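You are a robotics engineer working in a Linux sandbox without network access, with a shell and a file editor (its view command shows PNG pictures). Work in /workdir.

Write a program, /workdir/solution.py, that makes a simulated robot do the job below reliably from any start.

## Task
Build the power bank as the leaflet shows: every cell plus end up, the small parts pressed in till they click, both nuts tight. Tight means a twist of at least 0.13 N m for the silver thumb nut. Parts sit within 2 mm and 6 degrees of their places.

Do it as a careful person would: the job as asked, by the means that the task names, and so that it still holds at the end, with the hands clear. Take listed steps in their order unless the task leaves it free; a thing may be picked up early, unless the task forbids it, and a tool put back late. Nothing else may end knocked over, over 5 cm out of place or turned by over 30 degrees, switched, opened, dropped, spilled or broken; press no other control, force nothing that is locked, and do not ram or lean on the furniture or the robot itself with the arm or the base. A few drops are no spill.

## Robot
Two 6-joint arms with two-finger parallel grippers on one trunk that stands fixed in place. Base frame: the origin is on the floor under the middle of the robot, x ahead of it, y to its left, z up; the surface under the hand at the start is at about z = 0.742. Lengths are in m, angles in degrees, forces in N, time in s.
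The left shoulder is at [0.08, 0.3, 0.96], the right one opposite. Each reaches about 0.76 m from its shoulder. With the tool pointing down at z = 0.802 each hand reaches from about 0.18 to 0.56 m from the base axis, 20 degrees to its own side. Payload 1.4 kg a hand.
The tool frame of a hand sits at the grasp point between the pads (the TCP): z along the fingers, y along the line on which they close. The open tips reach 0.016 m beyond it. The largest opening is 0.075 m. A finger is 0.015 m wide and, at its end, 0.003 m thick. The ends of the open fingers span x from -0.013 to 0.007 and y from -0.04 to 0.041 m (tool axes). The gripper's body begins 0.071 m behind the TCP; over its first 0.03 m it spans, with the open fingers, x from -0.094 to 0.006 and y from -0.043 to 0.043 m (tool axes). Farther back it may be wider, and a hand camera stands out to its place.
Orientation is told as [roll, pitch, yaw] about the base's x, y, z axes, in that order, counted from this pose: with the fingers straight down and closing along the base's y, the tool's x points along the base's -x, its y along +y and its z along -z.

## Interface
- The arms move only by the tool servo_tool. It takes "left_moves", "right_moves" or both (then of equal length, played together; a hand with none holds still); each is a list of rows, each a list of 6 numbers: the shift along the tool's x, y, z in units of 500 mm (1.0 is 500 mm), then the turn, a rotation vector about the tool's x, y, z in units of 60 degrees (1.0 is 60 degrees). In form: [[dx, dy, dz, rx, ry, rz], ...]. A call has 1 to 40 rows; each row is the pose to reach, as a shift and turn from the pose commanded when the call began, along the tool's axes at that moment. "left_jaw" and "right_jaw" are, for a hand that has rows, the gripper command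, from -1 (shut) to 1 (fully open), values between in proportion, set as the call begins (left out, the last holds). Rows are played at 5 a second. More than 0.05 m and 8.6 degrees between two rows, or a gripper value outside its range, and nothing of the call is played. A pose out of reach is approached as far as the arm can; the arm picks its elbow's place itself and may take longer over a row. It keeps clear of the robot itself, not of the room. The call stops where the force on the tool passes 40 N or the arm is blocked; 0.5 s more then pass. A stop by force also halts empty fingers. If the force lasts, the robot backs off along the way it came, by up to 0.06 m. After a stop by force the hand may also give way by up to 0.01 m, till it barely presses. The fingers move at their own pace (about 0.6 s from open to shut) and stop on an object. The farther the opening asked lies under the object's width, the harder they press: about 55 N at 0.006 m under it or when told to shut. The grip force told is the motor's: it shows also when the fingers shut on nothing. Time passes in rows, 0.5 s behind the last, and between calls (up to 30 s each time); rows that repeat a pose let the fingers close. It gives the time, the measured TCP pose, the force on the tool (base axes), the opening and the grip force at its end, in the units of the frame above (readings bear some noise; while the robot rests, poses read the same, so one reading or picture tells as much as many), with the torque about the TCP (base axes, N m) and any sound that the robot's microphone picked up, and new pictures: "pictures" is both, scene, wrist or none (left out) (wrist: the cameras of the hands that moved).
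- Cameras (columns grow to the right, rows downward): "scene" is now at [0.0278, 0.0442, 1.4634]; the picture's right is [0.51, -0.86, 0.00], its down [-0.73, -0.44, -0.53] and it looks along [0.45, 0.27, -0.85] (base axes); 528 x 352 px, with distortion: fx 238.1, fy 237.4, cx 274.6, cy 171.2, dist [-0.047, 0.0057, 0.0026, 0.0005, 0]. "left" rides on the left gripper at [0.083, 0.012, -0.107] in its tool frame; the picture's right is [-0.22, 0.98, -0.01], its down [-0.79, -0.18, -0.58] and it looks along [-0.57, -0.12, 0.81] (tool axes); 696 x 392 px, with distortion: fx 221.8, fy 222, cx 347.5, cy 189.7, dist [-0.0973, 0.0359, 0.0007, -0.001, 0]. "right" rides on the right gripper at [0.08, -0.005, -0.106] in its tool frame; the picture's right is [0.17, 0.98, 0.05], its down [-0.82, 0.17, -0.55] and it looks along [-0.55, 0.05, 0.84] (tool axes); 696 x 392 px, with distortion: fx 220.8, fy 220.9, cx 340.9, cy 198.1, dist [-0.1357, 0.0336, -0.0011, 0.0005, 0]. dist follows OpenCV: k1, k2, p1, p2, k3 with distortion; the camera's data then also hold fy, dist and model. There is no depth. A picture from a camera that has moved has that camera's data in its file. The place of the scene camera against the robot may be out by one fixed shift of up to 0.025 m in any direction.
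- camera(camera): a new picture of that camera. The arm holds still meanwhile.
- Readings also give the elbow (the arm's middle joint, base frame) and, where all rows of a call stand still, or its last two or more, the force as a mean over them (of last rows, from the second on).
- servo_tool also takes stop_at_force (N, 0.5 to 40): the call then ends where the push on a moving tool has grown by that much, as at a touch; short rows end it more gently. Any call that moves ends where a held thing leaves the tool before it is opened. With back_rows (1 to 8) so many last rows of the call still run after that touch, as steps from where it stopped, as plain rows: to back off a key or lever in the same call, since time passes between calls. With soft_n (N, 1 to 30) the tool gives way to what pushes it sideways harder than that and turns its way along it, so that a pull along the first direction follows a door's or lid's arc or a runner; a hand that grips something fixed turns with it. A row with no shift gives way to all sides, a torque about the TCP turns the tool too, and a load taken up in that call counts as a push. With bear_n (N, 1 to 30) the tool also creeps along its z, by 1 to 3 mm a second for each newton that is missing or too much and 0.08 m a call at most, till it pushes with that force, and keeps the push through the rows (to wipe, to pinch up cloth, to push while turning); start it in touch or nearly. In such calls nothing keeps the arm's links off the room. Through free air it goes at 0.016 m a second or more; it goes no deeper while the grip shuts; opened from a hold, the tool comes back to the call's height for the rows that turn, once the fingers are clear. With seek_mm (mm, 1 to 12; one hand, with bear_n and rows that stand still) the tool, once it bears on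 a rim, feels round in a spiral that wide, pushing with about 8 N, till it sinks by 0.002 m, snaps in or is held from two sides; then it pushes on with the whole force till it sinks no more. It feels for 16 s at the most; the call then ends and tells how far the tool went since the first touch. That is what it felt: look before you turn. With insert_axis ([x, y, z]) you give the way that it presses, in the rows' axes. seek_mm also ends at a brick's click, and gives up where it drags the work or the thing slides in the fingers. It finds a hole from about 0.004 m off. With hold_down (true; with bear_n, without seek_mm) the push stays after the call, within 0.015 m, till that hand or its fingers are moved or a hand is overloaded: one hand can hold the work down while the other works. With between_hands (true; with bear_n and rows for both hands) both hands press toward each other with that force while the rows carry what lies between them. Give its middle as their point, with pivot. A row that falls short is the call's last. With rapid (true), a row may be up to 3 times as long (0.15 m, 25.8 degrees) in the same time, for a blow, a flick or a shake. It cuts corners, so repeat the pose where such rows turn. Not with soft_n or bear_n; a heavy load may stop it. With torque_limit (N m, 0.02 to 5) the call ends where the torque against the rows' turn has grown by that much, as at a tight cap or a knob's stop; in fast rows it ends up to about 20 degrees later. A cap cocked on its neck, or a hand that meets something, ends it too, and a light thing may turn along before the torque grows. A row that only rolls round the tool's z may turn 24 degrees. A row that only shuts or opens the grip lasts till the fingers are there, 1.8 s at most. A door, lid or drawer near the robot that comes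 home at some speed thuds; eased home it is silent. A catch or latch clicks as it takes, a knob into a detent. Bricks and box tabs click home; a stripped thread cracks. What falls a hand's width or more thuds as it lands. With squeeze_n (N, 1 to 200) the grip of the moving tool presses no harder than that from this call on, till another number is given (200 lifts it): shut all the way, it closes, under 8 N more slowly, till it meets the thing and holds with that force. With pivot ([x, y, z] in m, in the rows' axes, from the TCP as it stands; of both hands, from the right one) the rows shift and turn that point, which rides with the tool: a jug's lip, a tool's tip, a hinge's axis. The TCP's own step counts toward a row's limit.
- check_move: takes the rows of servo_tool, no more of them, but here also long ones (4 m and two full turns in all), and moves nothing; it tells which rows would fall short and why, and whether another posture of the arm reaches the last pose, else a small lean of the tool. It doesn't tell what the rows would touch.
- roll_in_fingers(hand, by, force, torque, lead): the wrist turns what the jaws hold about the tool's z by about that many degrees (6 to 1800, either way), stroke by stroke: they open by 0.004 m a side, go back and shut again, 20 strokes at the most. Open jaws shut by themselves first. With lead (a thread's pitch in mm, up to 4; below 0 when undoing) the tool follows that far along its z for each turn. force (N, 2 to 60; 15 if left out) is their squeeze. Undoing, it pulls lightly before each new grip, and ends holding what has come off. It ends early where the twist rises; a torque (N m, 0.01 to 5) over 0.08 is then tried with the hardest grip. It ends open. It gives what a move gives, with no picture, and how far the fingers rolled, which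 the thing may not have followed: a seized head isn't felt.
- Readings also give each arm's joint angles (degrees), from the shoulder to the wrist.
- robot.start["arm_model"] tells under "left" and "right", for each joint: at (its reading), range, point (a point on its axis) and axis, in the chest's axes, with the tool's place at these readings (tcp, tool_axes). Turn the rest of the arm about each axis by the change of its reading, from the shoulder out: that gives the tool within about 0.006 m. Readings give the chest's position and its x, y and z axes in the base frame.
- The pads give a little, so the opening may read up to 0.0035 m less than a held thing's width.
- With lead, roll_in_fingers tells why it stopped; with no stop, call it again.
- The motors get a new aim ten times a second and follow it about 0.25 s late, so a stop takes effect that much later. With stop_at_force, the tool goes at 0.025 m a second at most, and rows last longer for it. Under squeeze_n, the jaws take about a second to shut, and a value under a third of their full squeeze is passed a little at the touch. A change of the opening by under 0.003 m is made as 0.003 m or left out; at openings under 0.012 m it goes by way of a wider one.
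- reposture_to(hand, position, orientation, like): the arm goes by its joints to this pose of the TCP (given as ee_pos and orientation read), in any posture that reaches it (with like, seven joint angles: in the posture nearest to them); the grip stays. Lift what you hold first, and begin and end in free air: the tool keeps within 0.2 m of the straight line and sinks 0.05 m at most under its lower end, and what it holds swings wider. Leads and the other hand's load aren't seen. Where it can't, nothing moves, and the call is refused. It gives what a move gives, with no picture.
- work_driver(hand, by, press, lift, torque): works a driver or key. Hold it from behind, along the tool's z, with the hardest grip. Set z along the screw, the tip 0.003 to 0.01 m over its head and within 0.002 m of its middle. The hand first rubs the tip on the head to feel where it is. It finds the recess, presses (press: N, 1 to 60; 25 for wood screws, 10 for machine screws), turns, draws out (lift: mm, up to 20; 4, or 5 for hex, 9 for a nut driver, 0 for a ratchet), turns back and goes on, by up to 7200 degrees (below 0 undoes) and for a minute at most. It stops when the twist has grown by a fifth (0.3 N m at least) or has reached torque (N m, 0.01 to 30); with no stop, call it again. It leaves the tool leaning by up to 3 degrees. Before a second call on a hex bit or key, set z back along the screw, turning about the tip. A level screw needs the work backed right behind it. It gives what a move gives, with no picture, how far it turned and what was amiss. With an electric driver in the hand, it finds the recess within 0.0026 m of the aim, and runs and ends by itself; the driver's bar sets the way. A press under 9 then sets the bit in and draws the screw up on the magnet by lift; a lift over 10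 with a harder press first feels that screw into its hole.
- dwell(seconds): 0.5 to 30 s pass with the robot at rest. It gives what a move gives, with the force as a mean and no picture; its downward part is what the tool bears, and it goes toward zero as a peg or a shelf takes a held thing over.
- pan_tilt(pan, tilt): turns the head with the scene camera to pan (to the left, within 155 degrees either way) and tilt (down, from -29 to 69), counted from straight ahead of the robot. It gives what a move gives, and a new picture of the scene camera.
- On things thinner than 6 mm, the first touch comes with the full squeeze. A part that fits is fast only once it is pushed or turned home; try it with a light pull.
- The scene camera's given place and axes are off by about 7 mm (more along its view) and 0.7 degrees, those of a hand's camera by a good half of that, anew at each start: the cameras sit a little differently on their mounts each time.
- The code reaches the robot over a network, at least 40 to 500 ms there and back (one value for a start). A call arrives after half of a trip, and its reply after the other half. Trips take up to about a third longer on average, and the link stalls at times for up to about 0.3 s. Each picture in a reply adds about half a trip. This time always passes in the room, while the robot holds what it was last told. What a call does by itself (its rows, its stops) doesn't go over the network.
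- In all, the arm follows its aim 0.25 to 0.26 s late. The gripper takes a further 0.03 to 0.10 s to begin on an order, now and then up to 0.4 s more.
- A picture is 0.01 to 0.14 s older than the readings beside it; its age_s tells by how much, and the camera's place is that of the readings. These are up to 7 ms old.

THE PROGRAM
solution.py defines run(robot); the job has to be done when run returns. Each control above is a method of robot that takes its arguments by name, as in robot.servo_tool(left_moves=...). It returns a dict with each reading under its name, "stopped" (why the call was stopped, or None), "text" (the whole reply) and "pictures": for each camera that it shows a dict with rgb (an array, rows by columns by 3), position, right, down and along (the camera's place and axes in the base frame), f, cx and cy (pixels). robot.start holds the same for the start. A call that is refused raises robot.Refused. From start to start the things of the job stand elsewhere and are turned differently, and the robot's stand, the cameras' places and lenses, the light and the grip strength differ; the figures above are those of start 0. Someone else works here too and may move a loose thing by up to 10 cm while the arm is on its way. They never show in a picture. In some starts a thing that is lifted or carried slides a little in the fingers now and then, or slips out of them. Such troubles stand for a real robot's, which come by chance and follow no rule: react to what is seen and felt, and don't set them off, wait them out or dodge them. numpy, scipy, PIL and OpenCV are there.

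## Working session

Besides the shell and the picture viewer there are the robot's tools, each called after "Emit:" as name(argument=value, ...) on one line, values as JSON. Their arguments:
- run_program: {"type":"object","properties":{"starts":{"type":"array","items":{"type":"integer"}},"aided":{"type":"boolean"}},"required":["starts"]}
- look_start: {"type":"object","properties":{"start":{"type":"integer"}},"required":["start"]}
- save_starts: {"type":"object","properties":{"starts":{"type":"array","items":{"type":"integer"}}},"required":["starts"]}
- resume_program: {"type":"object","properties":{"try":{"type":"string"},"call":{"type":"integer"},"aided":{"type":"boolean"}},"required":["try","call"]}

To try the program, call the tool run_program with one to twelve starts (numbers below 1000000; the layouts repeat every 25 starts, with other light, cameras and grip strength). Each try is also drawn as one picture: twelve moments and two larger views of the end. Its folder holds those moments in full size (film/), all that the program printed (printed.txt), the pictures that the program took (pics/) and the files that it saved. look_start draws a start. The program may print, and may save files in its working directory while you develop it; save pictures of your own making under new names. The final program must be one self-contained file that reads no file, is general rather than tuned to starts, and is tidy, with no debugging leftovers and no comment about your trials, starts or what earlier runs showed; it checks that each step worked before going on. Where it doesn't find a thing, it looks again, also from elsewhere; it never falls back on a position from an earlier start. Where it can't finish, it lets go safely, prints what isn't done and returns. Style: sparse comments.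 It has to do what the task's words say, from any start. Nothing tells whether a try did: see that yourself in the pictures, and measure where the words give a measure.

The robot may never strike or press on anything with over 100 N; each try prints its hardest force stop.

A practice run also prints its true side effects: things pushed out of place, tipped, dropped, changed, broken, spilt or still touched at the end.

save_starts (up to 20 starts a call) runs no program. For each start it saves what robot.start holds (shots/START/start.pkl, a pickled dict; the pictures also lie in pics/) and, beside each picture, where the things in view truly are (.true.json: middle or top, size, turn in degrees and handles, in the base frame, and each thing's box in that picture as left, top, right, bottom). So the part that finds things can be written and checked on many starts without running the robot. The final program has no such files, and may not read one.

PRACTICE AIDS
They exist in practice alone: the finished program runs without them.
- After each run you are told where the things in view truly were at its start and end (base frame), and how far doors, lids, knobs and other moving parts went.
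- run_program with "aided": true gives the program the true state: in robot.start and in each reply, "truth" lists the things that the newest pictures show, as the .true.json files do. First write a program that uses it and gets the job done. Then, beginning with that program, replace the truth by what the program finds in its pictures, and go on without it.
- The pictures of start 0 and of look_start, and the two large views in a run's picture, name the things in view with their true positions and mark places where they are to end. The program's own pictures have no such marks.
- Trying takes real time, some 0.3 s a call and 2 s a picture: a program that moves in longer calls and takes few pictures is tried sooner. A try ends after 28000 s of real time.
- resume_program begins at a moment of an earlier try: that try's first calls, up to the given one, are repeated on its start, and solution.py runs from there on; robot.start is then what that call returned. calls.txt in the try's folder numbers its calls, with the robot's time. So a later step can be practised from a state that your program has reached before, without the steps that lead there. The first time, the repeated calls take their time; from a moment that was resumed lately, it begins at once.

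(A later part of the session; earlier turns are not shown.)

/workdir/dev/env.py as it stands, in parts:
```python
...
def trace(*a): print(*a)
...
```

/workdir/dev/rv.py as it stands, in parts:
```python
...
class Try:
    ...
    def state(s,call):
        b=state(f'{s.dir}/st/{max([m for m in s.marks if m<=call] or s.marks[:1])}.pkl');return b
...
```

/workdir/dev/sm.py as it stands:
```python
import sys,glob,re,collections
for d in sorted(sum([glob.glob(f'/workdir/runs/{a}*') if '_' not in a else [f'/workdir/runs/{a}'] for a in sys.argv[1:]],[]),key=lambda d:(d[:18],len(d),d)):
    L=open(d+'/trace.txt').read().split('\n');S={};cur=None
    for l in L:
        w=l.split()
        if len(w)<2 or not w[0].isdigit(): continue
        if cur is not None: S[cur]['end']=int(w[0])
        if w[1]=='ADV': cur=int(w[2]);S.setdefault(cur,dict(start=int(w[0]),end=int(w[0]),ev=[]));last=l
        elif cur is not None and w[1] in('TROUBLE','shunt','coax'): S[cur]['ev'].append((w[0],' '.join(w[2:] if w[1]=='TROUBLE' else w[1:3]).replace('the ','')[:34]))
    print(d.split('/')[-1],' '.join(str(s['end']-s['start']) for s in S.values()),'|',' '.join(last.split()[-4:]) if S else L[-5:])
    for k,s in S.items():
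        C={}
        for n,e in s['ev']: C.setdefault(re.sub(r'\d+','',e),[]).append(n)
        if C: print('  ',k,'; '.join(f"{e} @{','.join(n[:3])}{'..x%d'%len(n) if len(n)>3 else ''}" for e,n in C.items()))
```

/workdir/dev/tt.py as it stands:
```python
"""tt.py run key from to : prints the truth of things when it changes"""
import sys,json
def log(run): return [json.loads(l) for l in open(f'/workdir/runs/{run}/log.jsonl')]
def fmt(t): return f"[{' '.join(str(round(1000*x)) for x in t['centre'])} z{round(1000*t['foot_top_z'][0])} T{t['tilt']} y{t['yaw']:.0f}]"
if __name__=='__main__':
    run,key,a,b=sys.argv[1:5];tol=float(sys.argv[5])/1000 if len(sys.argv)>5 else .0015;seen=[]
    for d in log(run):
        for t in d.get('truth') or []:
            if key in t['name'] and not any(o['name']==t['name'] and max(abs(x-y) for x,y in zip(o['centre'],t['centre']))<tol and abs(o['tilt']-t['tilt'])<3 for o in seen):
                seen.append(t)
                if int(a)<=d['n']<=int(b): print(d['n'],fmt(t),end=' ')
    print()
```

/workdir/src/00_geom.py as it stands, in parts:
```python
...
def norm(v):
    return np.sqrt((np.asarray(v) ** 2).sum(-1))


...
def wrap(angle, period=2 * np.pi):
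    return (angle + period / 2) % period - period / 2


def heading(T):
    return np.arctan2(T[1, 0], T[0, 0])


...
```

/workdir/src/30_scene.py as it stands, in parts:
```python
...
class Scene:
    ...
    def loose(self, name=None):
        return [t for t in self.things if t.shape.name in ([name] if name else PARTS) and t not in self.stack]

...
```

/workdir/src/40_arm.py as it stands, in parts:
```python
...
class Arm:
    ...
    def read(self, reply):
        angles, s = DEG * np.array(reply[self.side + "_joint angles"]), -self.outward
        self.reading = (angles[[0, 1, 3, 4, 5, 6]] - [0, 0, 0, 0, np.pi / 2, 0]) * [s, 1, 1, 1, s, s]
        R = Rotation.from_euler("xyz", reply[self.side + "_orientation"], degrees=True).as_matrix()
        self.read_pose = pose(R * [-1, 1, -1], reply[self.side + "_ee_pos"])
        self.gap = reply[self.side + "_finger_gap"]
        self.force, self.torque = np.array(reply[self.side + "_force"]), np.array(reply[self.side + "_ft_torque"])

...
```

```bash
cd /workdir; cat src/00_geom.py src/02_calib.py src/05_shape.py
```

```text
"""Builds the power bank with two arms, guided by the hand cameras."""
import collections
import contextlib
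import functools
import heapq
import itertools

import cv2
import numpy as np
import scipy.sparse as sparse
from scipy import linalg
from scipy.spatial import cKDTree
from scipy.spatial.distance import cdist
from scipy.spatial.transform import Rotation

cv2.setNumThreads(1)

MM = 0.001
DEG = np.pi / 180
UP = np.array([0.0, 0.0, 1.0])
TABLE_GUESS = 0.742
RANDOM = np.random.default_rng(0)


class Trouble(Exception):
    """A step did not work out."""


# ---------------------------------------------------------------- geometry

def rot(axis, angle):
    angle = np.asarray(angle, float)
    i, j = (axis + 1) % 3, (axis + 2) % 3
    R = np.zeros(angle.shape + (3, 3))
    R[..., axis, axis] = 1
    R[..., i, i] = R[..., j, j] = np.cos(angle)
    R[..., j, i] = np.sin(angle)
    R[..., i, j] = -np.sin(angle)
    return R


def pose(R=np.eye(3), p=(0, 0, 0)):
    R, p = np.asarray(R), np.asarray(p)
    T = np.zeros(np.broadcast_shapes(R.shape[:-2], p.shape[:-1]) + (4, 4))
    T[..., :3, :3], T[..., :3, 3], T[..., 3, 3] = R, p, 1
    return T


def shift(x=0.0, y=0.0, z=0.0):
    return pose(p=(x, y, z))


def spin(axis, angle):
    return pose(rot(axis, angle))


def inv(T):
    R = np.swapaxes(T[..., :3, :3], -1, -2)
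    return pose(R, -(R @ T[..., :3, 3:])[..., 0])


def apply(T, points):
    points = np.asarray(points, float)
    if T.ndim == 2:
        return points @ T[:3, :3].T + T[:3, 3]
    return points @ np.swapaxes(T[..., :3, :3], -1, -2) + T[..., None, :3, 3]


def nudge(d):
    return pose(cv2.Rodrigues(np.asarray(d[3:6], float))[0], d[:3])


def offset(A, B):
    """Shift and rotation vector that lead from pose A to pose B, in A's axes."""
    D = inv(A) @ B
    return np.r_[D[:3, 3], Rotation.from_matrix(D[:3, :3]).as_rotvec()]


def about(point, R):
    return pose(R, point - R @ point)


def skew(v):
    S = np.zeros(v.shape[:-1] + (3, 3))
    S[..., 2, 1], S[..., 0, 2], S[..., 1, 0] = v[..., 0], v[..., 1], v[..., 2]
    return S - np.swapaxes(S, -1, -2)


def norm(v):
    return np.sqrt((np.asarray(v) ** 2).sum(-1))


def unit(v):
    return v / (norm(v)[..., None] + 1e-12)


def adjoint(T):
    R = T[:3, :3]
    return np.block([[R, skew(T[:3, 3]) @ R], [0 * R, R]])


def wrap(angle, period=2 * np.pi):
    return (angle + period / 2) % period - period / 2


def heading(T):
    return np.arctan2(T[1, 0], T[0, 0])


def tool_axes(yaw, tilt, roll=0.0):
    """Fingers down, leaned by tilt away from the camera towards the direction yaw."""
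    return rot(2, yaw) @ rot(0, roll) @ rot(1, np.pi - np.asarray(tilt))


# ---------------------------------------------------------------- arm kinematics

UPPER, FORE, CRANK = 0.264, np.hypot(0.245, 0.06), np.arctan2(0.06, 0.245)
SHOULDER, WRIST = 0.02, 0.074
HAND = np.array([0.044, 0.0, 0.1663])


def chain(base, q):
    """Tool pose, and a point and the axis of every joint."""
    Z = rot(2, q[0])
    slopes = q[1], q[1] + q[2] - CRANK, q[1] + q[2] + q[3]
    points = [base, base + SHOULDER * Z[:, 0]]
    for length, slope in zip((UPPER, FORE, WRIST), slopes):
        points.append(points[-1] + length * (np.sin(slope) * Z[:, 0] + np.cos(slope) * UP))
    W = Z @ rot(1, slopes[2]) @ rot(0, q[4])
    R = W @ rot(2, q[5])
    axes = [UP, Z[:, 1], Z[:, 1], Z[:, 1], W[:, 0], W[:, 2]]
    return pose(R, points[-1] + R @ HAND), np.array(points + points[-1:]), np.array(axes)


def forward(base, q):
    return chain(base, q)[0]


def jacobian(base, q, point=None):
    T, points, axes = chain(base, q)
    return np.c_[np.cross(axes, (T[:3, 3] if point is None else point) - points), axes].T


def inverse(base, T):
    """Joint angles for tool poses; out of reach, the elbow is straight."""
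    R = T[..., :3, :3]
    W = T[..., :3, 3] - R @ HAND - base
    q1 = np.arctan2(W[..., 1], W[..., 0])
    M = rot(2, -q1) @ R
    q5 = -np.arcsin(np.clip(M[..., 1, 2], -1, 1))
    q6 = np.arctan2(M[..., 1, 0], M[..., 1, 1])
    slope = np.arctan2(M[..., 0, 2], M[..., 2, 2]) % (2 * np.pi)
    r = np.hypot(W[..., 0], W[..., 1]) - SHOULDER - WRIST * np.sin(slope)
    z = W[..., 2] - WRIST * np.cos(slope)
    c = (r * r + z * z - UPPER ** 2 - FORE ** 2) / (2 * UPPER * FORE)
    bend = np.arccos(np.clip(c, -1, 1))
    q2 = np.arctan2(r, z) - np.arctan2(FORE * np.sin(bend), UPPER + FORE * np.cos(bend))
    return np.stack([q1, q2, bend + CRANK, slope - q2 - bend - CRANK, q5, q6], -1)


def joint_room(q):
    low, high = DEG * np.array([[-100, -60, 22, -88, -88, -118], [100, 118, 154, 88, 88, 118]])
    return (np.minimum(q - low, high - q) * [1, 1, 0.5, 1, 1, 1]).min(-1)


def gravity_torque(base, q):
    T, P, axes = chain(base, q)
    centres = np.array([(P[1] + P[2]) / 2, (P[2] + P[3]) / 2, P[4], P[4] + 0.03 * axes[5],
                        apply(T, [-0.035, 0, -0.09])])
    weights = -9.81 * np.array([1.47, 0.98, 0.47, 0.4, 0.7]) * (np.arange(1, 6) >= np.arange(6)[:, None])
    levers = weights @ centres - weights.sum(1)[:, None] * P
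    return (np.cross(levers, UP) * axes).sum(1)


class Calibration:
    """Where a hand and its camera truly are for given joint readings."""

    PLAY = DEG * np.array([0.12, 0.05, 0.05, 0.08, 0.1, 0.1])
    FLOOR = np.diag(np.repeat([0.3 * MM, 0.04 * DEG], 3) ** 2)

    def __init__(self, base, mount):
        self.base, self.given_mount = base, mount
        # Per joint: offset, sag per newton metre, backlash. Then the camera's place on its bracket.
        self.prior = DEG * np.r_[np.zeros(6), 0, 0.05, 0.05, 0.2, 0.3, 0.3, np.zeros(3), 0.1, 0.08, 0.05, np.zeros(6)]
        self.spread = np.r_[DEG * np.r_[np.full(6, 3.0), np.repeat([0.03, 0.2], 3), np.repeat([0.01, 0.1], 3)],
                            np.repeat([3.5 * MM, 0.25 * DEG], 3)]
        self.values, self.cov = self.prior.copy(), np.diag(self.spread ** 2)
        self.last_lesson, self.white, self.stand = np.zeros(6), np.full(3, 150.0), np.eye(4)

    @property
    def mount(self):
        return self.given_mount @ nudge(self.values[18:])

    def causes(self, q):
        load = gravity_torque(self.base, q + self.values[:6])
        return np.c_[np.eye(6), np.diag(load), np.diag(np.tanh(load / [1, 1, 1, 0.05, 0.05, 0.02]))]

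    def error(self, q):
        return self.causes(q) @ self.values[:18]

    def camera(self, q):
        """The camera's pose, its derivative by the values, and its scatter."""
        true = q + self.error(q)
        T = forward(self.base, true) @ self.mount
        J = np.kron(np.eye(2), T[:3, :3].T) @ jacobian(self.base, true, T[:3, 3])
        return self.stand @ T, np.c_[J @ self.causes(q), np.eye(6)], (J * self.PLAY ** 2) @ J.T + self.FLOOR


# ---------------------------------------------------------------- shapes

def corners(low, high):
    return np.array(list(itertools.product(*zip(low, high))))


def compass(count):
    angles = np.arange(count) * 2 * np.pi / count
    return np.c_[np.cos(angles), np.sin(angles), 0 * angles]


FACES = np.r_[compass(16), [UP, -UP]]


class Shape:
    """Edges, coloured spots and solid blocks of a part, given in millimetres about its underside."""

    def __init__(self, name):
        self.name, self.scale = name, MM
        self.edges, self.spots, self.blocks = np.zeros((0, 8)), {}, np.zeros((0, 7))
        self.tags = []  # dev

    def rim(self, z, w, h=None, r=0.0, at=(0, 0), weight=1.0):
        """A level rectangle with rounded corners, or a circle where only w is given."""
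        h, r = (w, w / 2) if h is None else (h, r)
        step = np.clip((w + h) / 30, 1.5, 3.5)
        for k in range(4):
            a, b = np.roll([w / 2 - r, h / 2 - r], k)
            side, bend = ((np.arange(n) + 0.5) / max(n, 1) for n in (int(2 * b / step), round(r * np.pi / 2 / step)))
            angle, y = np.r_[0 * side, bend * np.pi / 2], np.r_[(2 * side - 1) * (b - 0.5), 0 * bend + b]
            out = np.c_[np.cos(angle), np.sin(angle), 0 * y] @ rot(2, k * np.pi / 2).T
            points = np.c_[0 * y + a, y, 0 * y] @ rot(2, k * np.pi / 2).T + r * out + (*at, z)
            self.edges = np.r_[self.edges, np.c_[points, np.cross(UP, out), 0 * y, 0 * y + weight]]
        self.tags += [("rim", z, w, h, *at)] * (len(self.edges) - len(self.tags))  # dev
        return self

    def line(self, a, b, radius=0.0, weight=1.0):
        """A straight edge, or both outlines of a rod."""
        a, b = np.array(a, float), np.array(b, float)
        count = int(np.clip(norm(b - a) / 1.5, 2, 16))
        points = a + (b - a) * ((np.arange(count) + 0.5) / count)[:, None]
        for side in {radius, -radius}:
            self.edges = np.r_[self.edges, np.c_[points, np.tile([*unit(b - a), side, weight], (count, 1))]]
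        self.tags += [("line", *a.tolist(), *b.tolist(), radius)] * (len(self.edges) - len(self.tags))  # dev
        return self

    def solid(self, low, high, w, h=None, at=(0, 0)):
        block = [*at, (low + high) / 2, w / 2, (h or w) / 2, (high - low) / 2, 0 if h else w / 2]
        self.blocks = np.r_[self.blocks, [block]]
        return self

    def block(self, low, high, w, h=None, at=(0, 0), weights=(1.0, 0.5, 0.5)):
        """A box or a cylinder; the weights tell how plain its top, sides and bottom are to see."""
        top, sides, bottom = weights
        self.solid(low, high, w, h, at).rim(high, w, h, at=at, weight=top).rim(low, w, h, at=at, weight=bottom)
        for x, y in at + (corners((-w, -h), (w, h)) / 2 if h else np.zeros((1, 2))):
            self.line((x, y, low), (x, y, high), 0 if h else w / 2, sides)
        return self

    def cap(self, low, high, w):
        """The top of a ball, whose outline is that of short rods through its centre."""
        radius = (w * w / 4 / (high - low) + high - low) / 2
        self.edges = np.r_[self.edges, [(0, 0, high - radius, *way, radius, 1) for way in compass(30)]]
        self.tags += [("cap",)] * (len(self.edges) - len(self.tags))  # dev
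        return self.solid(low, high, 0.22 * w).solid(low, (low + high) / 2, 0.72 * w)

    def slab(self, low, high, w, h, at=(0, 0), weight=1.0):
        """A thin box that shows by its outline alone; a weight below zero counts on the far side only."""
        return self.solid(low, high, w, h, at).rim(high, w, h, at=at, weight=-weight).rim(low, w, h, at=at, weight=weight)

    def guides(self, low, high, w, h, length, wall, at=(0, 0)):
        for x, y in corners((-0.5, -0.5), (0.5, 0.5)):
            a, b, back = at[0] + x * (w + 1 + wall), at[1] + y * (h + 1 + wall), length - wall
            self.slab(low, high, length, wall, (a - back * x, b), 0.4).slab(low, high, wall, length, (a, b - back * y), 0.4)
        return self

    def paint(self, colour, xs, ys, zs):
        self.spots[colour] = np.r_[self.spots.get(colour, np.zeros((0, 3))), list(itertools.product(xs, ys, zs))]
        return self

    @property
    def round(self):
        return bool(self.blocks[:, 6].all())

    def box(self):
        return np.array([(self.blocks[:, :3] - self.blocks[:, 3:6]).min(0), (self.blocks[:, :3] + self.blocks[:, 3:6]).max(0)])

    @property
    def lies(self):
        """The ways in which the shape can rest, the upright one first."""
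        w, h, tall = self.box[1] - self.box[0]
        if self.name in ("rack", "top plate"):
            return [np.eye(3)]
        return ([np.eye(3)] + [rot(0, np.pi)] * int(tall < 50) + [rot(0, np.pi / 2)] * int(tall > h / 4 and self.name != "dome")
                + [rot(1, np.pi / 2)] * int(tall > w / 3 and not self.round))

    def bounds(self):
        return self.box * self.scale

    def balls(self):
        points = self.edges[self.edges[:, 6] == 0, :3] * self.scale
        return np.c_[points, 0 * points[:, 0]][::len(points) // 150 + 1]

    def planes(self, T):
        blocks = self.blocks * self.scale
        round_by = blocks[:, 6:] * (1 - abs(FACES).sum(1))
        normals = FACES @ T[:3, :3].T
        depth = apply(T, blocks[:, :3]) @ normals.T + blocks[:, 3:6] @ abs(FACES).T + round_by
        return np.concatenate([np.broadcast_to(normals, depth.shape + (3,)), depth[..., None]], -1)

    def edges_seen(self, T, eye):
        local = apply(inv(T), eye)
        far_side = np.cross(self.edges[:, 3:6], local - self.edges[:, :3] * self.scale)[:, 2] > 0
        edges = self.edges[(self.edges[:, 7] > 0) | (self.edges[:, 7] < 0) & far_side]
        points, tangents = edges[:, :3] * self.scale, edges[:, 3:6]
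        points = points + edges[:, 6:7] * self.scale * unit(np.cross(tangents, local - points))
        k = abs((unit(local - points) * tangents).sum(1)) < 0.97
        k &= (points[:, 2] > self.bounds()[0, 2] - MM) & (norm(points[:, :2]) * self.round < self.bounds()[1, 0] + 0.1 * MM)
        k &= ~hidden(eye, apply(T, points), self.planes(T) - [0, 0, 0, 0.3 * MM])
        return points[k], tangents[k], abs(edges[k, 7])

    def spots_seen(self, T, eye):
        """The spots of each colour, without those on faces that are turned away."""
        planes, seen = self.planes(T) - [0, 0, 0, 0.3 * MM], {}
        for colour, points in self.spots.items():
            world = apply(T, points * self.scale)
            seen[colour] = points[(self.distance(T, world) < -0.6 * MM) | ~hidden(eye, world, planes)] * self.scale
        return {colour: points for colour, points in seen.items() if len(points)}

    def distance(self, T, points):
        blocks = self.blocks * self.scale
        d = abs(apply(inv(T), points)[..., None, :] - blocks[:, :3]) - blocks[:, 3:6]
        x, y = d[..., 0] + blocks[:, 6], d[..., 1] + blocks[:, 6]
        flat = np.hypot(np.maximum(x, 0), np.maximum(y, 0)) + np.minimum(np.maximum(x, y), 0) - blocks[:, 6]
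        outside = np.hypot(np.maximum(flat, 0), np.maximum(d[..., 2], 0))
        return (outside + np.minimum(np.maximum(flat, d[..., 2]), 0)).min(-1)


STUDS = (-49.0, 0.0), (49.0, 0.0)
POCKETS = [(x, y) for y in (10.5, -10.5) for x in (-31.5, -10.5, 10.5, 31.5)]
BUTTON_AT, LAMP_AT, PORT_AT = (-26.0, 0.0), (-2.0, 0.0), (24.0, 0.0)
PARTS = {"pink cell": 4, "green cell": 4, "sleeve": 1, "contact plate": 1, "top plate": 1, "charge board": 1,
         "lamp chip": 1, "button": 1, "dome": 1, "port block": 1, "nut": 2}
ON_RISERS = "contact plate", "top plate", "charge board", "lamp chip"


def make_shapes():
    shapes = {name: Shape(name) for name in ("holder", "jig", "holder in jig", "rack", *PARTS)}
    for holder in shapes["holder"], shapes["holder in jig"]:
        holder.block(16.2, 22, 111, 48.6, weights=(1, 0, 0)).block(0, 16.2, 115.6, 54, weights=(0.3, 0.3, 0.7))
        holder.line((-20, -27.5, 9.6), (20, -27.5, 9.6)).line((-20, -27.4, 15.8), (20, -27.4, 15.8))
        holder.paint("yellow", (-15, -5, 5, 15), [-27.5], [13]).paint("black", range(-42, 43, 21), (-19, 0, 19), [22])
        for at in POCKETS:
            holder.rim(22, 18.2, 18.2, 6.2, at)
        for at in STUDS:
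            holder.block(22, 99, 4, at=at, weights=(0, 1, 0))
    for jig in shapes["jig"], shapes["holder in jig"]:
        jig.block(-6.7, -1, 164.6, 92, weights=(0.7, 0, 0.7))
        jig.paint("wood", (-74, 74), (-38, -12, 12, 38), [-1]).paint("wood", (-25, 0, 25), [-38], [-1])
        for side in (-1, 1):
            jig.solid(0, 7, 23, 10, (54.4 * side, -33)).solid(0, 7, 9, 40, (63.7 * side, -10))
    rack = shapes["rack"].solid(0, 17, 191, 90.5).rim(17, 191, 90.5, 5).rim(0, 191, 90.5, 5)
    rack.paint("wood", (-90, -50, 0, 50, 90), (-40, 0, 40), [17])
    for at in itertools.product((-75.6, -25.2, 25.2, 75.6), (-25.2, 25.2)):
        rack.rim(17, 19.6, 19.6, 7, at)
    for colour in ("pink", "green"):
        cell = shapes[colour + " cell"].block(0, 64, 18, weights=(0, 1, 1)).rim(65, 7.5).rim(64.8, 15.3)
        cell.paint(colour, [0], [0], range(8, 58, 6))
    plate = shapes["contact plate"].slab(0, 4, 106, 44.2).guides(4, 6, 70, 36, 8.4, 1.2).line((42.2, -21, 4), (42.2, 21, 4))
    plate.paint("yellow", (-42, -20, 0, 20, 36), (-18, 0, 18), [3]).paint("red", [48], (-17, -12, -7, 7, 12, 17), [4])
    for side, at in zip((-1, 1), STUDS):
        plate.rim(4, 5, at=at).rim(4, 80.5, 8.5, at=(0, 10.5 * side))
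    board = shapes["charge board"].slab(1.3, 2.6, 69.8, 35.8).solid(0, 1.3, 60, 28)
    board.solid(2.6, 5.7, 6, 6, BUTTON_AT).rim(5.7, 6.2, 6.2, at=BUTTON_AT)
    board.paint("black", (-6, 2), (-4, 4), [3]).paint("black", (21, 27), (-10, 0, 10), [3])
    board.paint("blue", (-32, -17), (-10, 10), [2.8]).paint("blue", (-12, -2, 8), (-15.5, 15.5), [2.8])
    for at, size in (LAMP_AT, np.array([18, 18])), (PORT_AT, np.array([16.3, 30.2])):
        board.rim(3, *size, at=at).guides(2.6, 4.6, *size, 6.4, 2, at)
        board.paint("white", *(at + (size / 2 + 1.4) * [[-1], [1]]).T, [4.6])
    chip = shapes["lamp chip"].block(0, 5, 18, 18, weights=(1, 0.2, 0.4)).rim(5.6, 13.7)
    chip.paint("yellow", (-3, 0, 3), (-3, 0, 3), [5.5]).paint("white", (-5, 5), (-5, 5), [0])
    port = shapes["port block"].block(0, 14.8, 16, 29.8)
    port.paint("white", (-5, 0, 5), (-12.5, 0, 12.5), [15]).paint("white", (-4, 4), (-10, 0, 10), [0])
    port.paint("dim", (-3.5, 0, 3.5), (-7, 7), [15]).paint("white", [0], (-2, 0, 2), [12])
    for y in (-7.1, 7.1):
        port.rim(15.2, 12.6, 5.6, at=(0, y))
    sleeve = shapes["sleeve"].rim(70, 116, 54).rim(70, 112, 49.6, weight=0.5).rim(0, 116, 54)
    for x, y in corners((-57.6, -26.6), (57.6, 26.6)):
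        sleeve.line((x, y, 0), (x, y, 70))
    for side in (-1, 1):
        sleeve.solid(0, 70, 114, 2, (0, 26 * side)).solid(0, 70, 2, 52, (57 * side, 0))
    sleeve.paint("teal", (-50, -17, 17, 50), (-26, 26), (10, 35, 60))
    top = shapes["top plate"].block(0, 6, 116.1, 54.1, weights=(1, 0, 1))
    top.rim(6, 7.5, at=BUTTON_AT).rim(6, 20.3, at=LAMP_AT).rim(6, 19.2, 33.4, at=PORT_AT)
    top.paint("black", (-52, -38, -24, 40, 52), (-21, -10, 10, 21), [4])
    for at in STUDS:
        top.rim(6, 4.8, at=at)
    nut = shapes["nut"].block(3.6, 12.6, 19.8, weights=(1, 0.3, 0.3)).block(0, 3.6, 15, weights=(0.5, 0.2, 1))
    nut.rim(13, 4.7, weight=2).rim(0, 4.7, weight=2)
    nut.paint("white", (-4.5, 4.5), (-4.5, 4.5), (0, 12.5)).paint("dim", [0], [0], (0, 13))
    button = shapes["button"].block(6, 14, 12.3, weights=(1, 1, 0.7)).block(0, 6, 7.2, weights=(0, 1, 1))
    button.paint("red", (-3.5, 3.5), (-3.5, 3.5), (8, 12)).paint("red", (-1.5, 1.5), (-1.5, 1.5), [2])
    dome = shapes["dome"].block(6, 13.2, 25.8, weights=(0.8, 1, 0.8)).block(0, 6, 19.4, weights=(0, 1, 1)).cap(13.2, 18.3, 25.8)
    dome.paint("white", (-7, 0, 7), (-7, 0, 7), [12]).paint("white", (-5, 5), (-5, 5), [3])
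    return shapes


class Thing:
    def __init__(self, shape, T, rating=1.0):
        self.shape, self.T, self.cov, self.rating, self.reviewed = shape, T, None, rating, False

    def __repr__(self):
        return self.shape.name

    @property
    def middle(self):
        return apply(self.T, np.add(*self.shape.bounds()) / 2)

    @property
    def upright(self):
        return self.T[2, 2] > 0.9

    @property
    def radius(self):
        return norm(np.subtract(*self.shape.bounds())) / 2

    def doubt(self, flat, height, tilt, turn):
        """Sets how far the pose may be off, in millimetres and degrees about the vertical."""
        R = np.kron(np.eye(2), self.T[:3, :3])
        self.cov = R.T @ np.diag(np.r_[MM * np.array([flat, flat, height]), DEG * np.array([tilt, tilt, turn])] ** 2) @ R
        return self


# Sections through a finger along the tool's z: z, back x, front x, thickness.
FINGER = MM * np.array([[14.2, -6.5, 6.5, 3], [0, -20, 6.5, 5], [-21, -40, 6.5, 10], [-31, -50, 6.5, 13],
                        [-44, -70, 6.5, 17], [-52, -92, 6.5, 19], [-72, -92, 6.5, 20]])
PALM = MM * np.array([[[-96, -45, -105], [8, 45, -70]], [[-75, -45, -72], [-10, 45, -60]],
                      [[-80, -36, -200], [-8, 36, -105]]])


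def hand_hulls(gap):
    """The palm and the fingers as six-sided solids, each given by its corners."""
    hulls = [corners(*box)[[0, 2, 4, 6, 1, 3, 5, 7]] for box in PALM]
    for side in (-1, 1):
        rings = [corners((back, side * gap / 2, z), (front, side * (gap / 2 + thick), z))[::2]
                 for z, back, front, thick in FINGER]
        hulls += [np.r_[a, b] for a, b in zip(rings, rings[1:])]
    return np.array(hulls)


def cover(hull, spacing, radius):
    """Balls spread over the faces of a six-sided solid."""
    grid = hull.reshape(2, 2, 2, 3)
    for _ in range(3):
        grid = np.linspace(*grid, int(norm(grid[1] - grid[0]).max() / spacing) + 2, axis=2)
    outer = np.ones(grid.shape[:3], bool)
    outer[1:-1, 1:-1, 1:-1] = False
    return np.c_[grid[outer], np.full(outer.sum(), radius)]


CAMERA_BALLS = cover(corners((-0.021, -0.021, -0.03), (0.021, 0.021, 0)), 15 * MM, 6 * MM)


@functools.lru_cache
def gripper_balls(gap):
    spacings = MM * np.array([20, 20, 25] + 2 * [4, 7, 12, 14, 16, 18])
    balls = [cover(hull, spacing, 0.4 * spacing - 1.6 * MM) for hull, spacing in zip(hand_hulls(gap), spacings)]
    return np.concatenate(balls + [[(0.02, 0, -0.135, 0.03), (0.06, 0, -0.135, 0.03)]])


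def moved(T, balls):
    return np.c_[apply(T, balls[:, :3]), balls[:, 3]]


def hull_planes(hulls):
    a, b, c = hulls[:, [[0, 4, 0, 2, 0, 1], [1, 5, 1, 3, 2, 3], [2, 6, 4, 6, 4, 5]]].swapaxes(0, 1)
    normals = unit(np.cross(b - a, c - a))
    normals *= np.sign(((a - hulls.mean(1, keepdims=True)) * normals).sum(-1, keepdims=True))
    return np.tile(np.concatenate([normals, (normals * a).sum(-1, keepdims=True)], -1), (1, 3, 1))


def hidden(eye, points, planes):
    """Which points lie behind one of the convex solids."""
    if not len(planes):
        return np.zeros(len(points), bool)
    inside = planes[..., 3] - np.einsum("nk,spk->nsp", points, planes[..., :3], optimize=True)
    slope = inside - (planes[..., 3] - planes[..., :3] @ eye)
    cut = inside / np.where(slope == 0, 1e-12, slope)
    return (np.where(slope < 0, cut, 0).max(-1) < np.minimum(np.where(slope < 0, 1, cut).min(-1), 1)).any(-1)
```

```bash
cd /workdir; cat dev/sol_dev.py dev/go.py dev/rv.py dev/r dev/ed.py dev/tr.sh; ls dev; ls; df -h . | tail -1
```

```text
import sys
sys.path.insert(0, '/workdir/dev')
import go
def run(robot): go.run(robot)
from env import *
import env,json,traceback
from rec import Rec
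import ctypes;trim=ctypes.CDLL(None).malloc_trim
def key(r): return [*r['left_joint angles'],*r['right_joint angles'],r['time']/100]
class Dev(Builder):
    def advance(s,seat):
        r=s.robot;s.seat,s.calls=seat,r.n;V=[a.view for a in s.arms]
        for o in [s]+s.arms: o.robot=o.view=None
        f=os.path.abspath(f'st/{r.n}.pkl');pickle.dump(s,open(f,'wb'))
        print(json.dumps([f,key(r.last)]),file=open('/workdir/runs/index.txt','a'))
        for o in [s]+s.arms: o.robot=r
        for a,v in zip(s.arms,V): a.view=v
        env.trace('ADV',len(s.scene.stack)-1,seat.name,'t',round(r.last['time']),'cpu',round(time.process_time()))
        if r.last['time']>s.cap: raise Cap(len(s.scene.stack)-1)
        trim(0)
        return Builder.advance(s,seat)
def state(f,robot=None):
    return restore(f.replace('/workdir/runs/','').replace('.pkl',''),robot,Dev)
class Cap(Exception): pass
def run(robot,upto=18,more=99,job=None,cap=4800):
    Dev.cap=cap+robot.start['time']
    robot=Rec(robot);f=open('trace.txt','w');os.makedirs('st',exist_ok=True)
    env.trace=lambda *a:print(robot.n,*a,file=f,flush=True)
    try:
        if robot.start['time']>1:
            I=[json.loads(l) for l in open('/workdir/runs/index.txt')];p,k=min(I,key=lambda i:norm(np.subtract(i[1],key(robot.start))))
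            env.trace('RESUME',p,norm(np.subtract(k,key(robot.start))));b=state(p,robot);S=env.Seat
            def once(*a): env.Seat=S;return b.seat
            if any(a.held for a in b.arms): env.Seat=once
        else: b=Dev(robot);b.take_stock();trim(0)
        try:
            st=STEPS[0]
            if job: job(b);more=0
            for st in STEPS[len(b.scene.stack)-1:upto][:more]: b.carry_out(st)
            print('built',len(b.scene.stack)-1)
        except Trouble as e: print('FAIL',len(b.scene.stack)-1,st.name,e)
        except Cap as e: print('CAP',e)
        b.withdraw()
    except Exception: print(traceback.format_exc()[-700:]);env.trace(traceback.format_exc())
    robot.camera(camera='scene');env.trace('END',round(robot.last['time']))
"""offline replay of a logged try"""
import sys;sys.path.insert(0,'/workdir/dev')
from go import *
import tt
env.trace=lambda *a:None
def loud(*keys): env.trace=lambda *a:(not keys or a[0].strip() in keys) and print(*a)
class Try:
    def __init__(s,run):
        s.run=run if '_' in run else run.replace('.','_start');s.dir=f'/workdir/runs/{s.run}';L=load(s.dir,False)
        s.L={d['n']:d for d in L};s.marks=sorted(int(os.path.basename(f)[:-4]) for f in glob.glob(s.dir+'/st/*'));s._X=None
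    def state(s,call):
        b=state(f'{s.dir}/st/{max([m for m in s.marks if m<=call] or s.marks[:1])}.pkl');return b
    def pics(s,a,z): return [n for n in range(a,z+1) if n in s.L and set(s.L[n]['pictures'])-{'scene'} and s.L[n]['call']=='camera']
    def view(s,b,n):
        d=s.L[n];a=next(a for a in b.arms if a.side in d['pictures']);p=dict(d['pictures'][a.side]);p['rgb']=cv2.imread(p['file'])[...,::-1].copy()
        for x in b.arms: x.read(d)
        a.view=None;a.picture=lambda:View(p,a.calibration,a.reading,a.gap);v=b.look(a);del a.picture;v.n,v.side=n,a.side;return v
    def views(s,b,a,z): return [s.view(b,n) for n in s.pics(a,z)]
    def truth(s,key,a,z=None):
        """true things, as last seen in the calls a..z"""
        out=[]
        for n in range(a,(z or a)+1):
            for t in s.L.get(n,{}).get('truth') or []:
                if key in t['name']: out=[o for o in out if o['name']!=t['name'] or norm(np.subtract(o['centre'],t['centre']))>.008 and ('cell' in t['name'] or 'nut' in t['name'])]+[t]
        return out
    @property
    def X(s):
        if s._X is None:
            import io
            with contextlib.redirect_stdout(io.StringIO()): s._X=compare(s.state(0).scene,s.truth('',0,s.marks[0]))
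        return s._X
    def where(s,t): return apply(s.X,t['centre'])
def label(im,t): cv2.putText(im,str(t),(2,11),0,.4,(0,255,255));return im
def crop(v,c,w=.1,px=220,aspect=.8,gamma=.7): return label(lookat(v,np.array(c),w,w*aspect,w/px,gamma)[0],f'{v.n}{v.side[0]}')
def out(ims,width=1400):
    os.system('rm -f /workdir/v/a.png');sheet(ims,'/workdir/v/a.png',width)
os.system('rm -f /workdir/v/a.png')
def track(t,key,a,z,T,mid,near=.04,tol=.7):
    """true middle of things near the seat pose T, in its frame (mm), and tilt"""
    o,last=[],[]
    for n in range(a,z+1):
        now=[(apply(inv(T),t.where(x))/MM-[0,0,mid],x) for x in t.truth(key,n)];now=[x for x in now if norm(x[0][:2])<near/MM]
        for p,x in now:
            if not any(norm(p-q)<tol for q in last): o.append(f"{n}[{p[0]:.1f} {p[1]:.1f} {p[2]:.1f} T{x['tilt']}]")
        if now: last=[p for p,_ in now]
    print(' '.join(o))
#!/bin/bash
# run stdin as a script with the replay tools
{ echo "import sys;sys.path.insert(0,'/workdir/dev')"; echo "from rv import *"; cat; } > /tmp/r_$$.py; cd /workdir; python /tmp/r_$$.py "$@"; rm /tmp/r_$$.py
import glob
def sub(a,b,n=1):
    hits=[f for f in sorted(glob.glob('/workdir/src/*.py')) if a in open(f).read()]
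    c=sum(open(f).read().count(a) for f in hits)
    if c!=n and n: print('!! FOUND',c,'of',a[:70].replace('\n','|'));return
    for f in hits: s=open(f).read();open(f,'w').write(s.replace(a,b))
def span(a,b,new):
    """replaces from a up to (not including) b"""
    hits=[f for f in sorted(glob.glob('/workdir/src/*.py')) if a in open(f).read()]
    if len(hits)!=1 or open(hits[0]).read().count(a)!=1: print('!! SPAN',hits,a[:60]);return
    s=open(hits[0]).read();i=s.index(a);j=s.index(b,i+1) if b else len(s);open(hits[0],'w').write(s[:i]+new+s[j:])
#!/bin/bash
# tr.sh run from to [exclude regex]
awk -v a=$2 -v b=$3 '$1>=a && $1<=b' /workdir/runs/$1/trace.txt | grep -Ev "${4:-^$}" | sed -E 's/ +/ /g; s/\[ /[/g; s/ \]/]/g; s/([0-9]\.[0-9])[0-9] /\1 /g; s/([0-9]\.[0-9])[0-9]\]/\1]/g; s/array//g; s/np.float64//g' | cut -c1-${W:-170}
__pycache__
an1.py
an2.py
an3.py
an4.py
an5.py
an6.py
an7.py
d.py
data.py
ed.py
en.py
env.py
fake.py
fr.py
ga.py
go.py
grasp_nestle.bak
gv.py
lib0.py
mem.py
mk.py
plan.py
r
rat.py
rec.py
refit.py
rv.py
sfm.py
sfm2.py
sl.py
sm.py
sol_dev.py
sp.py
st.py
survey_old.py
t1.py
t10.py
t11.py
t12.py
t2.py
t3.py
t4.py
t5.py
t6.py
t7.py
t8.py
t9.py
th2.pkl
top.py
tr.sh
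tt.py
watchdog.sh
x1.py
dev
mont.py
pics
runs
shots
solution.py
src
start0
tab.py
v
/dev/vda        252G   11G   71G  14% /
```

```bash
cd /workdir; python dev/sm.py 047 | cut -c1-220; cat dev/sp.py dev/fake.py | head -80; for d in runs/*/st; do echo -n "$(basename $(dirname $d) | sed 's/_start/./') "; done
```

```text
047_start101 59 72 84 168 | t 1164 cpu 177
   2 pink cell slipped out of fingers @188
   3 shunt green @260,300,316..x4; green cell is no longer where it w @263; shunt sleeve @282; shunt nut @335; shunt top @350,385,407
047_start102 65 36 47 59 50 46 40 39 42 51 30 32 133 55 89 190 51 52 | t 3260 cpu 176
   12 sleeve slipped out of fingers @595
   13 shunt top @715
   15 nut is no longer where it was @863
047_start103 59 58 49 61 38 55 33 40 83 59 55 31 79 34 88 316 | t 2844 cpu 276
   3 shunt pink @211
   8 shunt contact @438; contact plate has moved @466
   9 shunt charge @521
   10 shunt lamp @580
   15 nut has moved @869; coax nut @876; nut was not what it seemed @898,1181
047_start104 102 95 54 37 35 44 54 54 28 30 31 34 66 | t 1847 cpu 163
   0 top plate was not what it seemed @54
   12 coax sleeve @643; sleeve was not what it seemed @672; no hand can take sleeve @689,696,700..x4
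047_start105 57 38 56 34 119 35 58 344 | t 1732 cpu 158
   7 green cell has moved @446,456; green cell was not what it seemed @465
047_start106 58 44 61 59 48 40 36 57 158 | t 1805 cpu 170
   8 coax contact @448,468,483..x4; shunt charge @517,531,568; charge board has moved @520; charge board was not caught well @549; no hand can take contact plate @602
047_start107 47 53 34 56 43 225 132 442 | t 2356 cpu 220
   5 green cell has moved @341; green cell is no longer where it w @441
   6 green cell has moved @506,516; green cell was not what it seemed @525; shunt green @535
047_start108 64 52 47 45 42 35 53 54 29 54 30 35 86 50 105 81 47 48 | t 2929 cpu 155
   12 shunt sleeve @585
047_start110 77 30 33 115 63 40 42 52 100 64 61 31 61 71 181 543 2 | t 4854 cpu 200
   3 pink cell was not caught well @238
   6 green cell has moved @406
   8 contact plate was not caught well @516; shunt contact @533
   9 shunt charge @597
   13 shunt top @814
047_start112 60 67 50 89 51 75 54 441 | t 1980 cpu 190
   5 green cell slipped out of fingers @375; green cell has moved @388
047_start120 94 58 52 156 40 39 48 42 78 356 | t 2420 cpu 252
   3 pink cell slipped out of fingers @331
   8 shunt contact @574
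   9 charge board was not caught well @712; no hand can take charge board @992; coax charge @995
047_start122 74 32 45 40 59 34 40 48 29 133 33 41 65 44 128 278 | t 3180 cpu 253
   9 charge board slipped out of finger @460
   15 shunt nut @890; nut was not what it seemed @915,1065,1085..x6; coax nut @1125
"""what fetch would do for a part once the earlier ones are gone: sp.py run call name"""
from rv import *
def what(run,call,name,quiet=False):
    b=Try(run).state(call);names=[s.name for s in STEPS];k=names.index(name)
    b.scene.things=[t for t in b.scene.things if t.shape.name not in names[:k]]
    Z={'contact plate':69.8,'port block':77.6,'nut':92.2,'dome':86.2,'button':86.2,'lamp chip':77.6,'charge board':74.6}
    seat=Seat(STEPS[k]._replace(base='holder',z=Z.get(name,STEPS[k].z)),b.scene);b.setbacks=0
    if name=='nut': b.scene.things.remove(min(b.scene.named('nut'),key=lambda t:t.middle[0]))
    def stop(*a,**k): raise Trouble('acts')
    b.pick=b.touch_down=stop;loud('plan','shunt','coax');t0=time.time()
    try: b.fetch(seat)
    except Trouble as e: print(run,e,round(time.time()-t0))
    return b,seat
if __name__=='__main__':
    for a in sys.argv[1:]: r,c,n=a.split(':');what(r,int(c),n)
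from env import *
class Fake:
    """kinematic stand-in for smoke tests"""
    class Refused(Exception): pass
    def __init__(s): s.n=0;s.truth=[];s.rows=0
    def bind(s,b):
        s.b=b;s.cmd={a.side:a.command for a in b.arms};s.gap={a.side:a.gap for a in b.arms};return b
    def tr(s,k): return ''
    def reply(s,text=''):
        r={'text':text,'heard':text,'stopped':None};s.n+=1
        for a in s.b.arms:
            q=inverse(a.base,s.cmd[a.side])-a.bias;T=forward(a.base,q);k=-a.outward
            j=q*[k,1,1,1,k,k]+[0,0,0,0,np.pi/2,0]
            r.update({a.side+'_joint angles':np.insert(j,2,0)/DEG,a.side+'_orientation':Rotation.from_matrix(T[:3,:3]*[-1,1,-1]).as_euler('xyz',degrees=True),a.side+'_ee_pos':T[:3,3],
               a.side+'_finger_gap':s.gap[a.side],a.side+'_force':[0,0,0],a.side+'_ft_torque':[0,0,0]})
        return r
    def servo_tool(s,**kw):
        for a in s.b.arms:
            rows=kw.get(a.side+'_moves')
            if rows:
                assert len(rows)<=40;s.rows+=len(rows)
                s.cmd[a.side]=s.cmd[a.side]@nudge(np.array(rows[-1])*np.repeat([.5,60*DEG],3))
                if a.side+'_jaw' in kw:
                    g=(kw[a.side+'_jaw']+1)*.0375
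                    if g==0 and s.gap[a.side]>0:
                        P=apply(a.tool,PAD[::7]);ys=np.arange(0,.037,.00025)
                        g=max([2*ys[k].max() for t in s.b.scene.things if t.shape.name in PARTS and norm(t.middle-a.tool[:3,3])<t.radius+.02 for k in [t.shape.distance(t.T,P[:,None]+ys[:,None]*a.tool[:3,1]).min(0)<0] if k.any()]+[0])
                    s.gap[a.side]=g and (getattr(s,'width',g) if kw[a.side+'_jaw']==-1 else g)
        return s.reply('click')
    def camera(s,camera):
        a=s.b.arms[camera=='right'];L=a.lens;r=s.reply()
        r['pictures']={camera:dict(rgb=np.full((L.size[1],L.size[0],3),128,np.uint8),f=L.f[0],fy=L.f[1],cx=L.centre[0],cy=L.centre[1],dist=L.dist)};return r
def begin(robot,state,cls=None):
    from rec import Rec
    fake=robot is None;robot=Fake() if fake else Rec(robot);b=restore(state,robot,cls or Builder)
    for v in b.scene.views: v.__dict__.pop('colours',0)
    if fake: robot.bind(b)
    return robot,b
043.1 043.2 043.4 043.7 045.3 046.0 046.10 046.12 046.15 046.17 046.19 046.20 046.22 046.23 046.3 046.5 046.6 047.101 047.102 047.103 047.104 047.105 047.106 047.107 047.108 047.110 047.112 047.120 047.122 
```

```bash
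cd /workdir; cat > dev/build.py <<'E'
"""joins src/*.py into one tidy file: build.py [target]"""
import glob,re,ast,sys,collections
src=''.join(open(f).read() for f in sorted(glob.glob('/workdir/src/*.py')))
text=''.join(l for l in src.splitlines(True) if not l.strip().startswith('trace(') and not l.rstrip().endswith('# dev'))
tree=ast.parse(text);open(sys.argv[1] if sys.argv[1:] else '/tmp/built.py','w').write(text)
words=collections.Counter(re.findall(r'\w+',text))
for n in ast.walk(tree):
    if isinstance(n,(ast.FunctionDef,ast.ClassDef)) and words[n.name]<2 and n.name!='run' and not n.name.startswith('__'): print('unused def',n.name)
    if isinstance(n,ast.Attribute) and isinstance(n.ctx,ast.Store) and not any(isinstance(m,ast.Attribute) and m.attr==n.attr and isinstance(m.ctx,ast.Load) for m in ast.walk(tree)): print('unread attr',n.attr)
    if isinstance(n,(ast.FunctionDef,ast.Module)):
        N=[m for m in ast.walk(n) if isinstance(m,ast.Name)];got={m.id for m in N if isinstance(m.ctx,ast.Load)}
        made={m.id for m in N if isinstance(m.ctx,ast.Store)}|{m.arg for m in ast.walk(n) if isinstance(m,ast.arg)}|{m.asname or m.name for m in ast.walk(n) if isinstance(m,ast.alias)}
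        left={w for w in made-got-{'_','self'} if isinstance(n,ast.FunctionDef) or words[w]<2}
        if left: print('unused in',getattr(n,'name','module'),left)
L=text.splitlines();print(len(L),'lines; longest',max(map(len,L)),'; trace' if 'trace' in text else '')
E
python dev/build.py
dev/r <<'E'
for r in '046.0 047.101 047.102 047.103 047.104 047.105 047.106 047.107 047.108 047.110 047.112 046.15 046.17 046.19 047.120 047.122 046.23'.split():
    b=Try(r).state(0);o=[]
    for t in b.scene.loose():
        a=min(b.arms,key=lambda a:norm((t.middle-a.base)[:2]));d=(t.middle-a.base)[:2]
        if norm(d)>.6: o.append(f"{t} {a.side[0]} {norm(d):.3f} yaw{wrap(heading(t.T)-np.arctan2(d[1],d[0]),np.pi)/DEG:.0f} z{(t.T[2,3]-b.scene.level)/MM:.0f}")
    print(r,o)
E
```

```text
unused in module {'tail'}
unused in route {'tail'}
unused in expand {'tail'}
unread attr agreement
unread attr seen
2518 lines; longest 153 
046.0 ['port block l 0.689 yaw55 z-1']
047.101 ['dome l 0.664 yaw21 z4']
047.102 ['sleeve l 0.605 yaw62 z-0', 'top plate l 0.617 yaw-39 z11']
047.103 ['contact plate r 0.610 yaw66 z11', 'nut r 0.677 yaw-31 z-0']
047.104 ['pink cell r 0.640 yaw-38 z1', 'sleeve l 0.702 yaw74 z0']
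047.105 ['contact plate r 0.705 yaw64 z11', 'top plate l 0.620 yaw-58 z10', 'charge board r 0.639 yaw-85 z11', 'lamp chip r 0.628 yaw2 z11', 'button l 0.630 yaw26 z-1']
047.106 ['contact plate r 0.654 yaw83 z13', 'top plate l 0.617 yaw-62 z11', 'nut r 0.736 yaw-28 z0']
047.107 ['top plate l 0.641 yaw-63 z11']
047.108 ['green cell l 0.615 yaw4 z-0', 'sleeve l 0.645 yaw-15 z-1']
047.110 ['contact plate r 0.617 yaw-90 z11', 'dome r 0.693 yaw-18 z1']
047.112 ['green cell l 0.614 yaw19 z-0', 'top plate r 0.656 yaw73 z9', 'nut r 0.611 yaw-3 z3']
046.15 ['top plate r 0.663 yaw42 z11']
046.17 ['pink cell r 0.661 yaw-24 z0', 'pink cell r 0.645 yaw-24 z4', 'green cell r 0.636 yaw-36 z4', 'green cell l 0.720 yaw17 z0']
046.19 ['contact plate l 0.604 yaw-52 z11']
047.120 ['top plate l 0.651 yaw-80 z11', 'nut r 0.618 yaw-8 z4']
047.122 ['top plate l 0.602 yaw-73 z11']
046.23 ['contact plate r 0.615 yaw90 z11', 'top plate l 0.628 yaw90 z10', 'nut r 0.672 yaw-21 z-0']
```

```bash
cd /workdir; grep -H coax runs/04[67]*/trace.txt | sed -E 's/runs.//; s/.trace.txt//; s/ +/ /g' | cut -c1-150; python dev/tt.py 047_start103 nut 876 890 2 | cut -c1-900;  python dev/tt.py 046_start6 nut 150 260 2 | cut -c1-700; python dev/tt.py 046_start0 port 50 260 2 | cut -c1-700
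```

```text
046_start0:61 coax port block left 9.5 [ 34.03 -21. 0.94 0. 0. 0. ] [-24.32 74.9 49.57 12.37 11.45 99.05] 45
046_start10:59 coax contact plate right 7.0 [ 0. 0. 0. 0. -0. 45.] [15.89 58.78 72.9 9.47 -2.56 -3.27] 40
046_start10:133 coax dome right 7.6 [-29.82 3.18 0.8 0. 0. 0. ] [ 20.62 76.05 45.7 15.69 -13.75 -101.76] 45
046_start10:153 coax dome right 7.0 [-19.95 1.3 0.62 0. 0. 0. ] [ 21.27 73.03 52.39 12.25 -13.39 -101.5 ] 45
046_start12:271 coax top plate right 8.1 [ 0. 0. 0. 0. 0. 25.] [19.53 61.54 72.34 2.72 -7.6 -7.31] 45
046_start23:57 coax contact plate left 8.5 [ 0. 0. 0. -0. 0. -45.] [-29.07 70.07 53.34 22.9 0.97 -65.55] 35
046_start23:102 coax nut right 7.5 [-19.9 1.95 0.53 0. 0. 0. ] [ 10.75 74.71 49.08 18.93 -12.42 -102.83] 40
046_start23:122 coax nut right 5.7 [-18.56 7.42 0.71 0. 0. 0. ] [ 10.93 74.86 45.67 27.06 -11.12 -103.8 ] 35
046_start23:230 coax top plate left 8.2 [ 0. 0. 0. 0. 0. 45.] [ -9.32 76.75 42.27 28.79 -10.84 -104.24] 35
046_start3:85 coax nut left 9.2 [-19.95 1.38 0.52 0. 0. 0. ] [-25.08 76.13 43.76 22.29 -9.21 -99.8 ] 40
046_start3:122 coax nut left 8.8 [-19.23 -22.99 1.37 0. 0. 0. ] [-24.78 76.39 46.35 14.49 -9.99 -98.81] 45
046_start5:60 coax contact plate right 19.3 [ 0. 0. 0. -0. 0. 25.] [ 23.32 70.86 59.4 11.26 -10.89 -100.62] 40
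046_start5:79 coax contact plate right 15.4 [ 0. 0. 0. 0. 0. 65.] [ 20.77 71.81 71.4 -21.46 -16.72 -75.53] 60
046_start5:96 coax contact plate left 19.6 [ 0. 0. 0. 0. 0. -25.] [-26.67 75.67 49.62 15.92 8.59 98.1 ] 40
046_start5:115 coax charge board right 5.8 [ 0. 0. 0. 0. 0. 25.] [22.44 66.04 63.78 21.31 5.94 98.86] 30
046_start5:135 coax charge board left 10.1 [ 0. 0. 0. -0. 0. -65.] [-30.36 68.51 57.16 15.4 -6.51 -7.87] 40
046_start5:370 coax button right 10.2 [72.21 -0.64 69.17 0. 0. 0. ] [29.53 82.02 43.77 -0.05 -8.81 60.23] 55
046_start5:388 coax button left 4.7 [30.58 -0.76 25.78 0. 0. 0. ] [-36.28 71.76 49.02 48.16 -16.38 103.27] 20
046_start6:68 coax contact plate right 9.7 [ 0. 0. 0. -0. -0. -45.] [ 23.33 60.66 74.04 7.33 -10.88 -100.51] 40
046_start6:91 coax contact plate right 8.2 [ 0. 0. 0. 0. -0. -45.] [ 25.85 62.31 71.8 7.05 -3.01 -90.88] 40
046_start6:110 coax contact plate right 8.1 [ 0. 0. 0. -0. 0. -45.] [ 23.59 62.48 70.78 8.7 -10.89 -100.31] 40
046_start6:127 coax contact plate right 7.8 [ 0. 0. 0. -0. 0. -45.] [ 23.61 63.12 69.89 9.2 -10.79 -100.28] 40
046_start6:149 coax contact plate right 8.3 [ 0. 0. 0. 0. 0. -45.] [ 23.26 61.75 76.21 -1. -12.12 -99.48] 45
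046_start6:169 coax contact plate right 8.0 [ 0. 0. 0. -0. 0. -45.] [ 23.61 62.21 75.39 -0.42 -11.96 -99.52] 45
047_start103:876 coax nut right 8.1 [-20.27 -45.67 1.76 0. 0. 0. ] [ 25.67 77.83 43.66 15.51 -10.45 -97.92] 45
047_start104:643 coax sleeve left 10.3 [ 0. 0. 0. 0. 0. -45.] [-15.24 69.75 70.64 -13.14 -12.06 -97.5 ] 55
047_start106:448 coax contact plate right 9.0 [ 0. 0. 0. -0. 0. -45.] [ 23.05 60.84 76.48 -0.1 -12.29 -77.83] 45
047_start106:468 coax contact plate right 8.0 [ 0. 0. 0. -0. 0. -45.] [ 22.94 67.26 66.21 3.47 -12.32 -99.67] 45
047_start106:483 coax contact plate right 21.0 [ 0. 0. 0. -0. -0. -25.] [ 19.2 73.75 56.52 -0.5 -25.12 -84.35] 55
047_start106:499 coax contact plate right 10.6 [ 0. 0. 0. -0. -0. -25.] [ 21.31 75.61 53.29 -1.81 -15.44 -76.45] 55
047_start120:995 coax charge board left 19.3 [ 0. 0. 0. 0. 0. -25.] [-14.64 72.15 56.1 7.71 3.86 -40.22] 45
047_start122:1125 coax nut right 9.4 [-59.69 1. -5.99 0. 0. 0. ] [ 25.46 73.13 54.56 9.32 -10.55 -98.31] 45


72 [671 39 749 z742 T0 y-145] 95 [673 37 749 z742 T0 y-133] 97 [633 53 760 z753 T0 y-118] 100 [634 52 750 z743 T0 y-119] 
```

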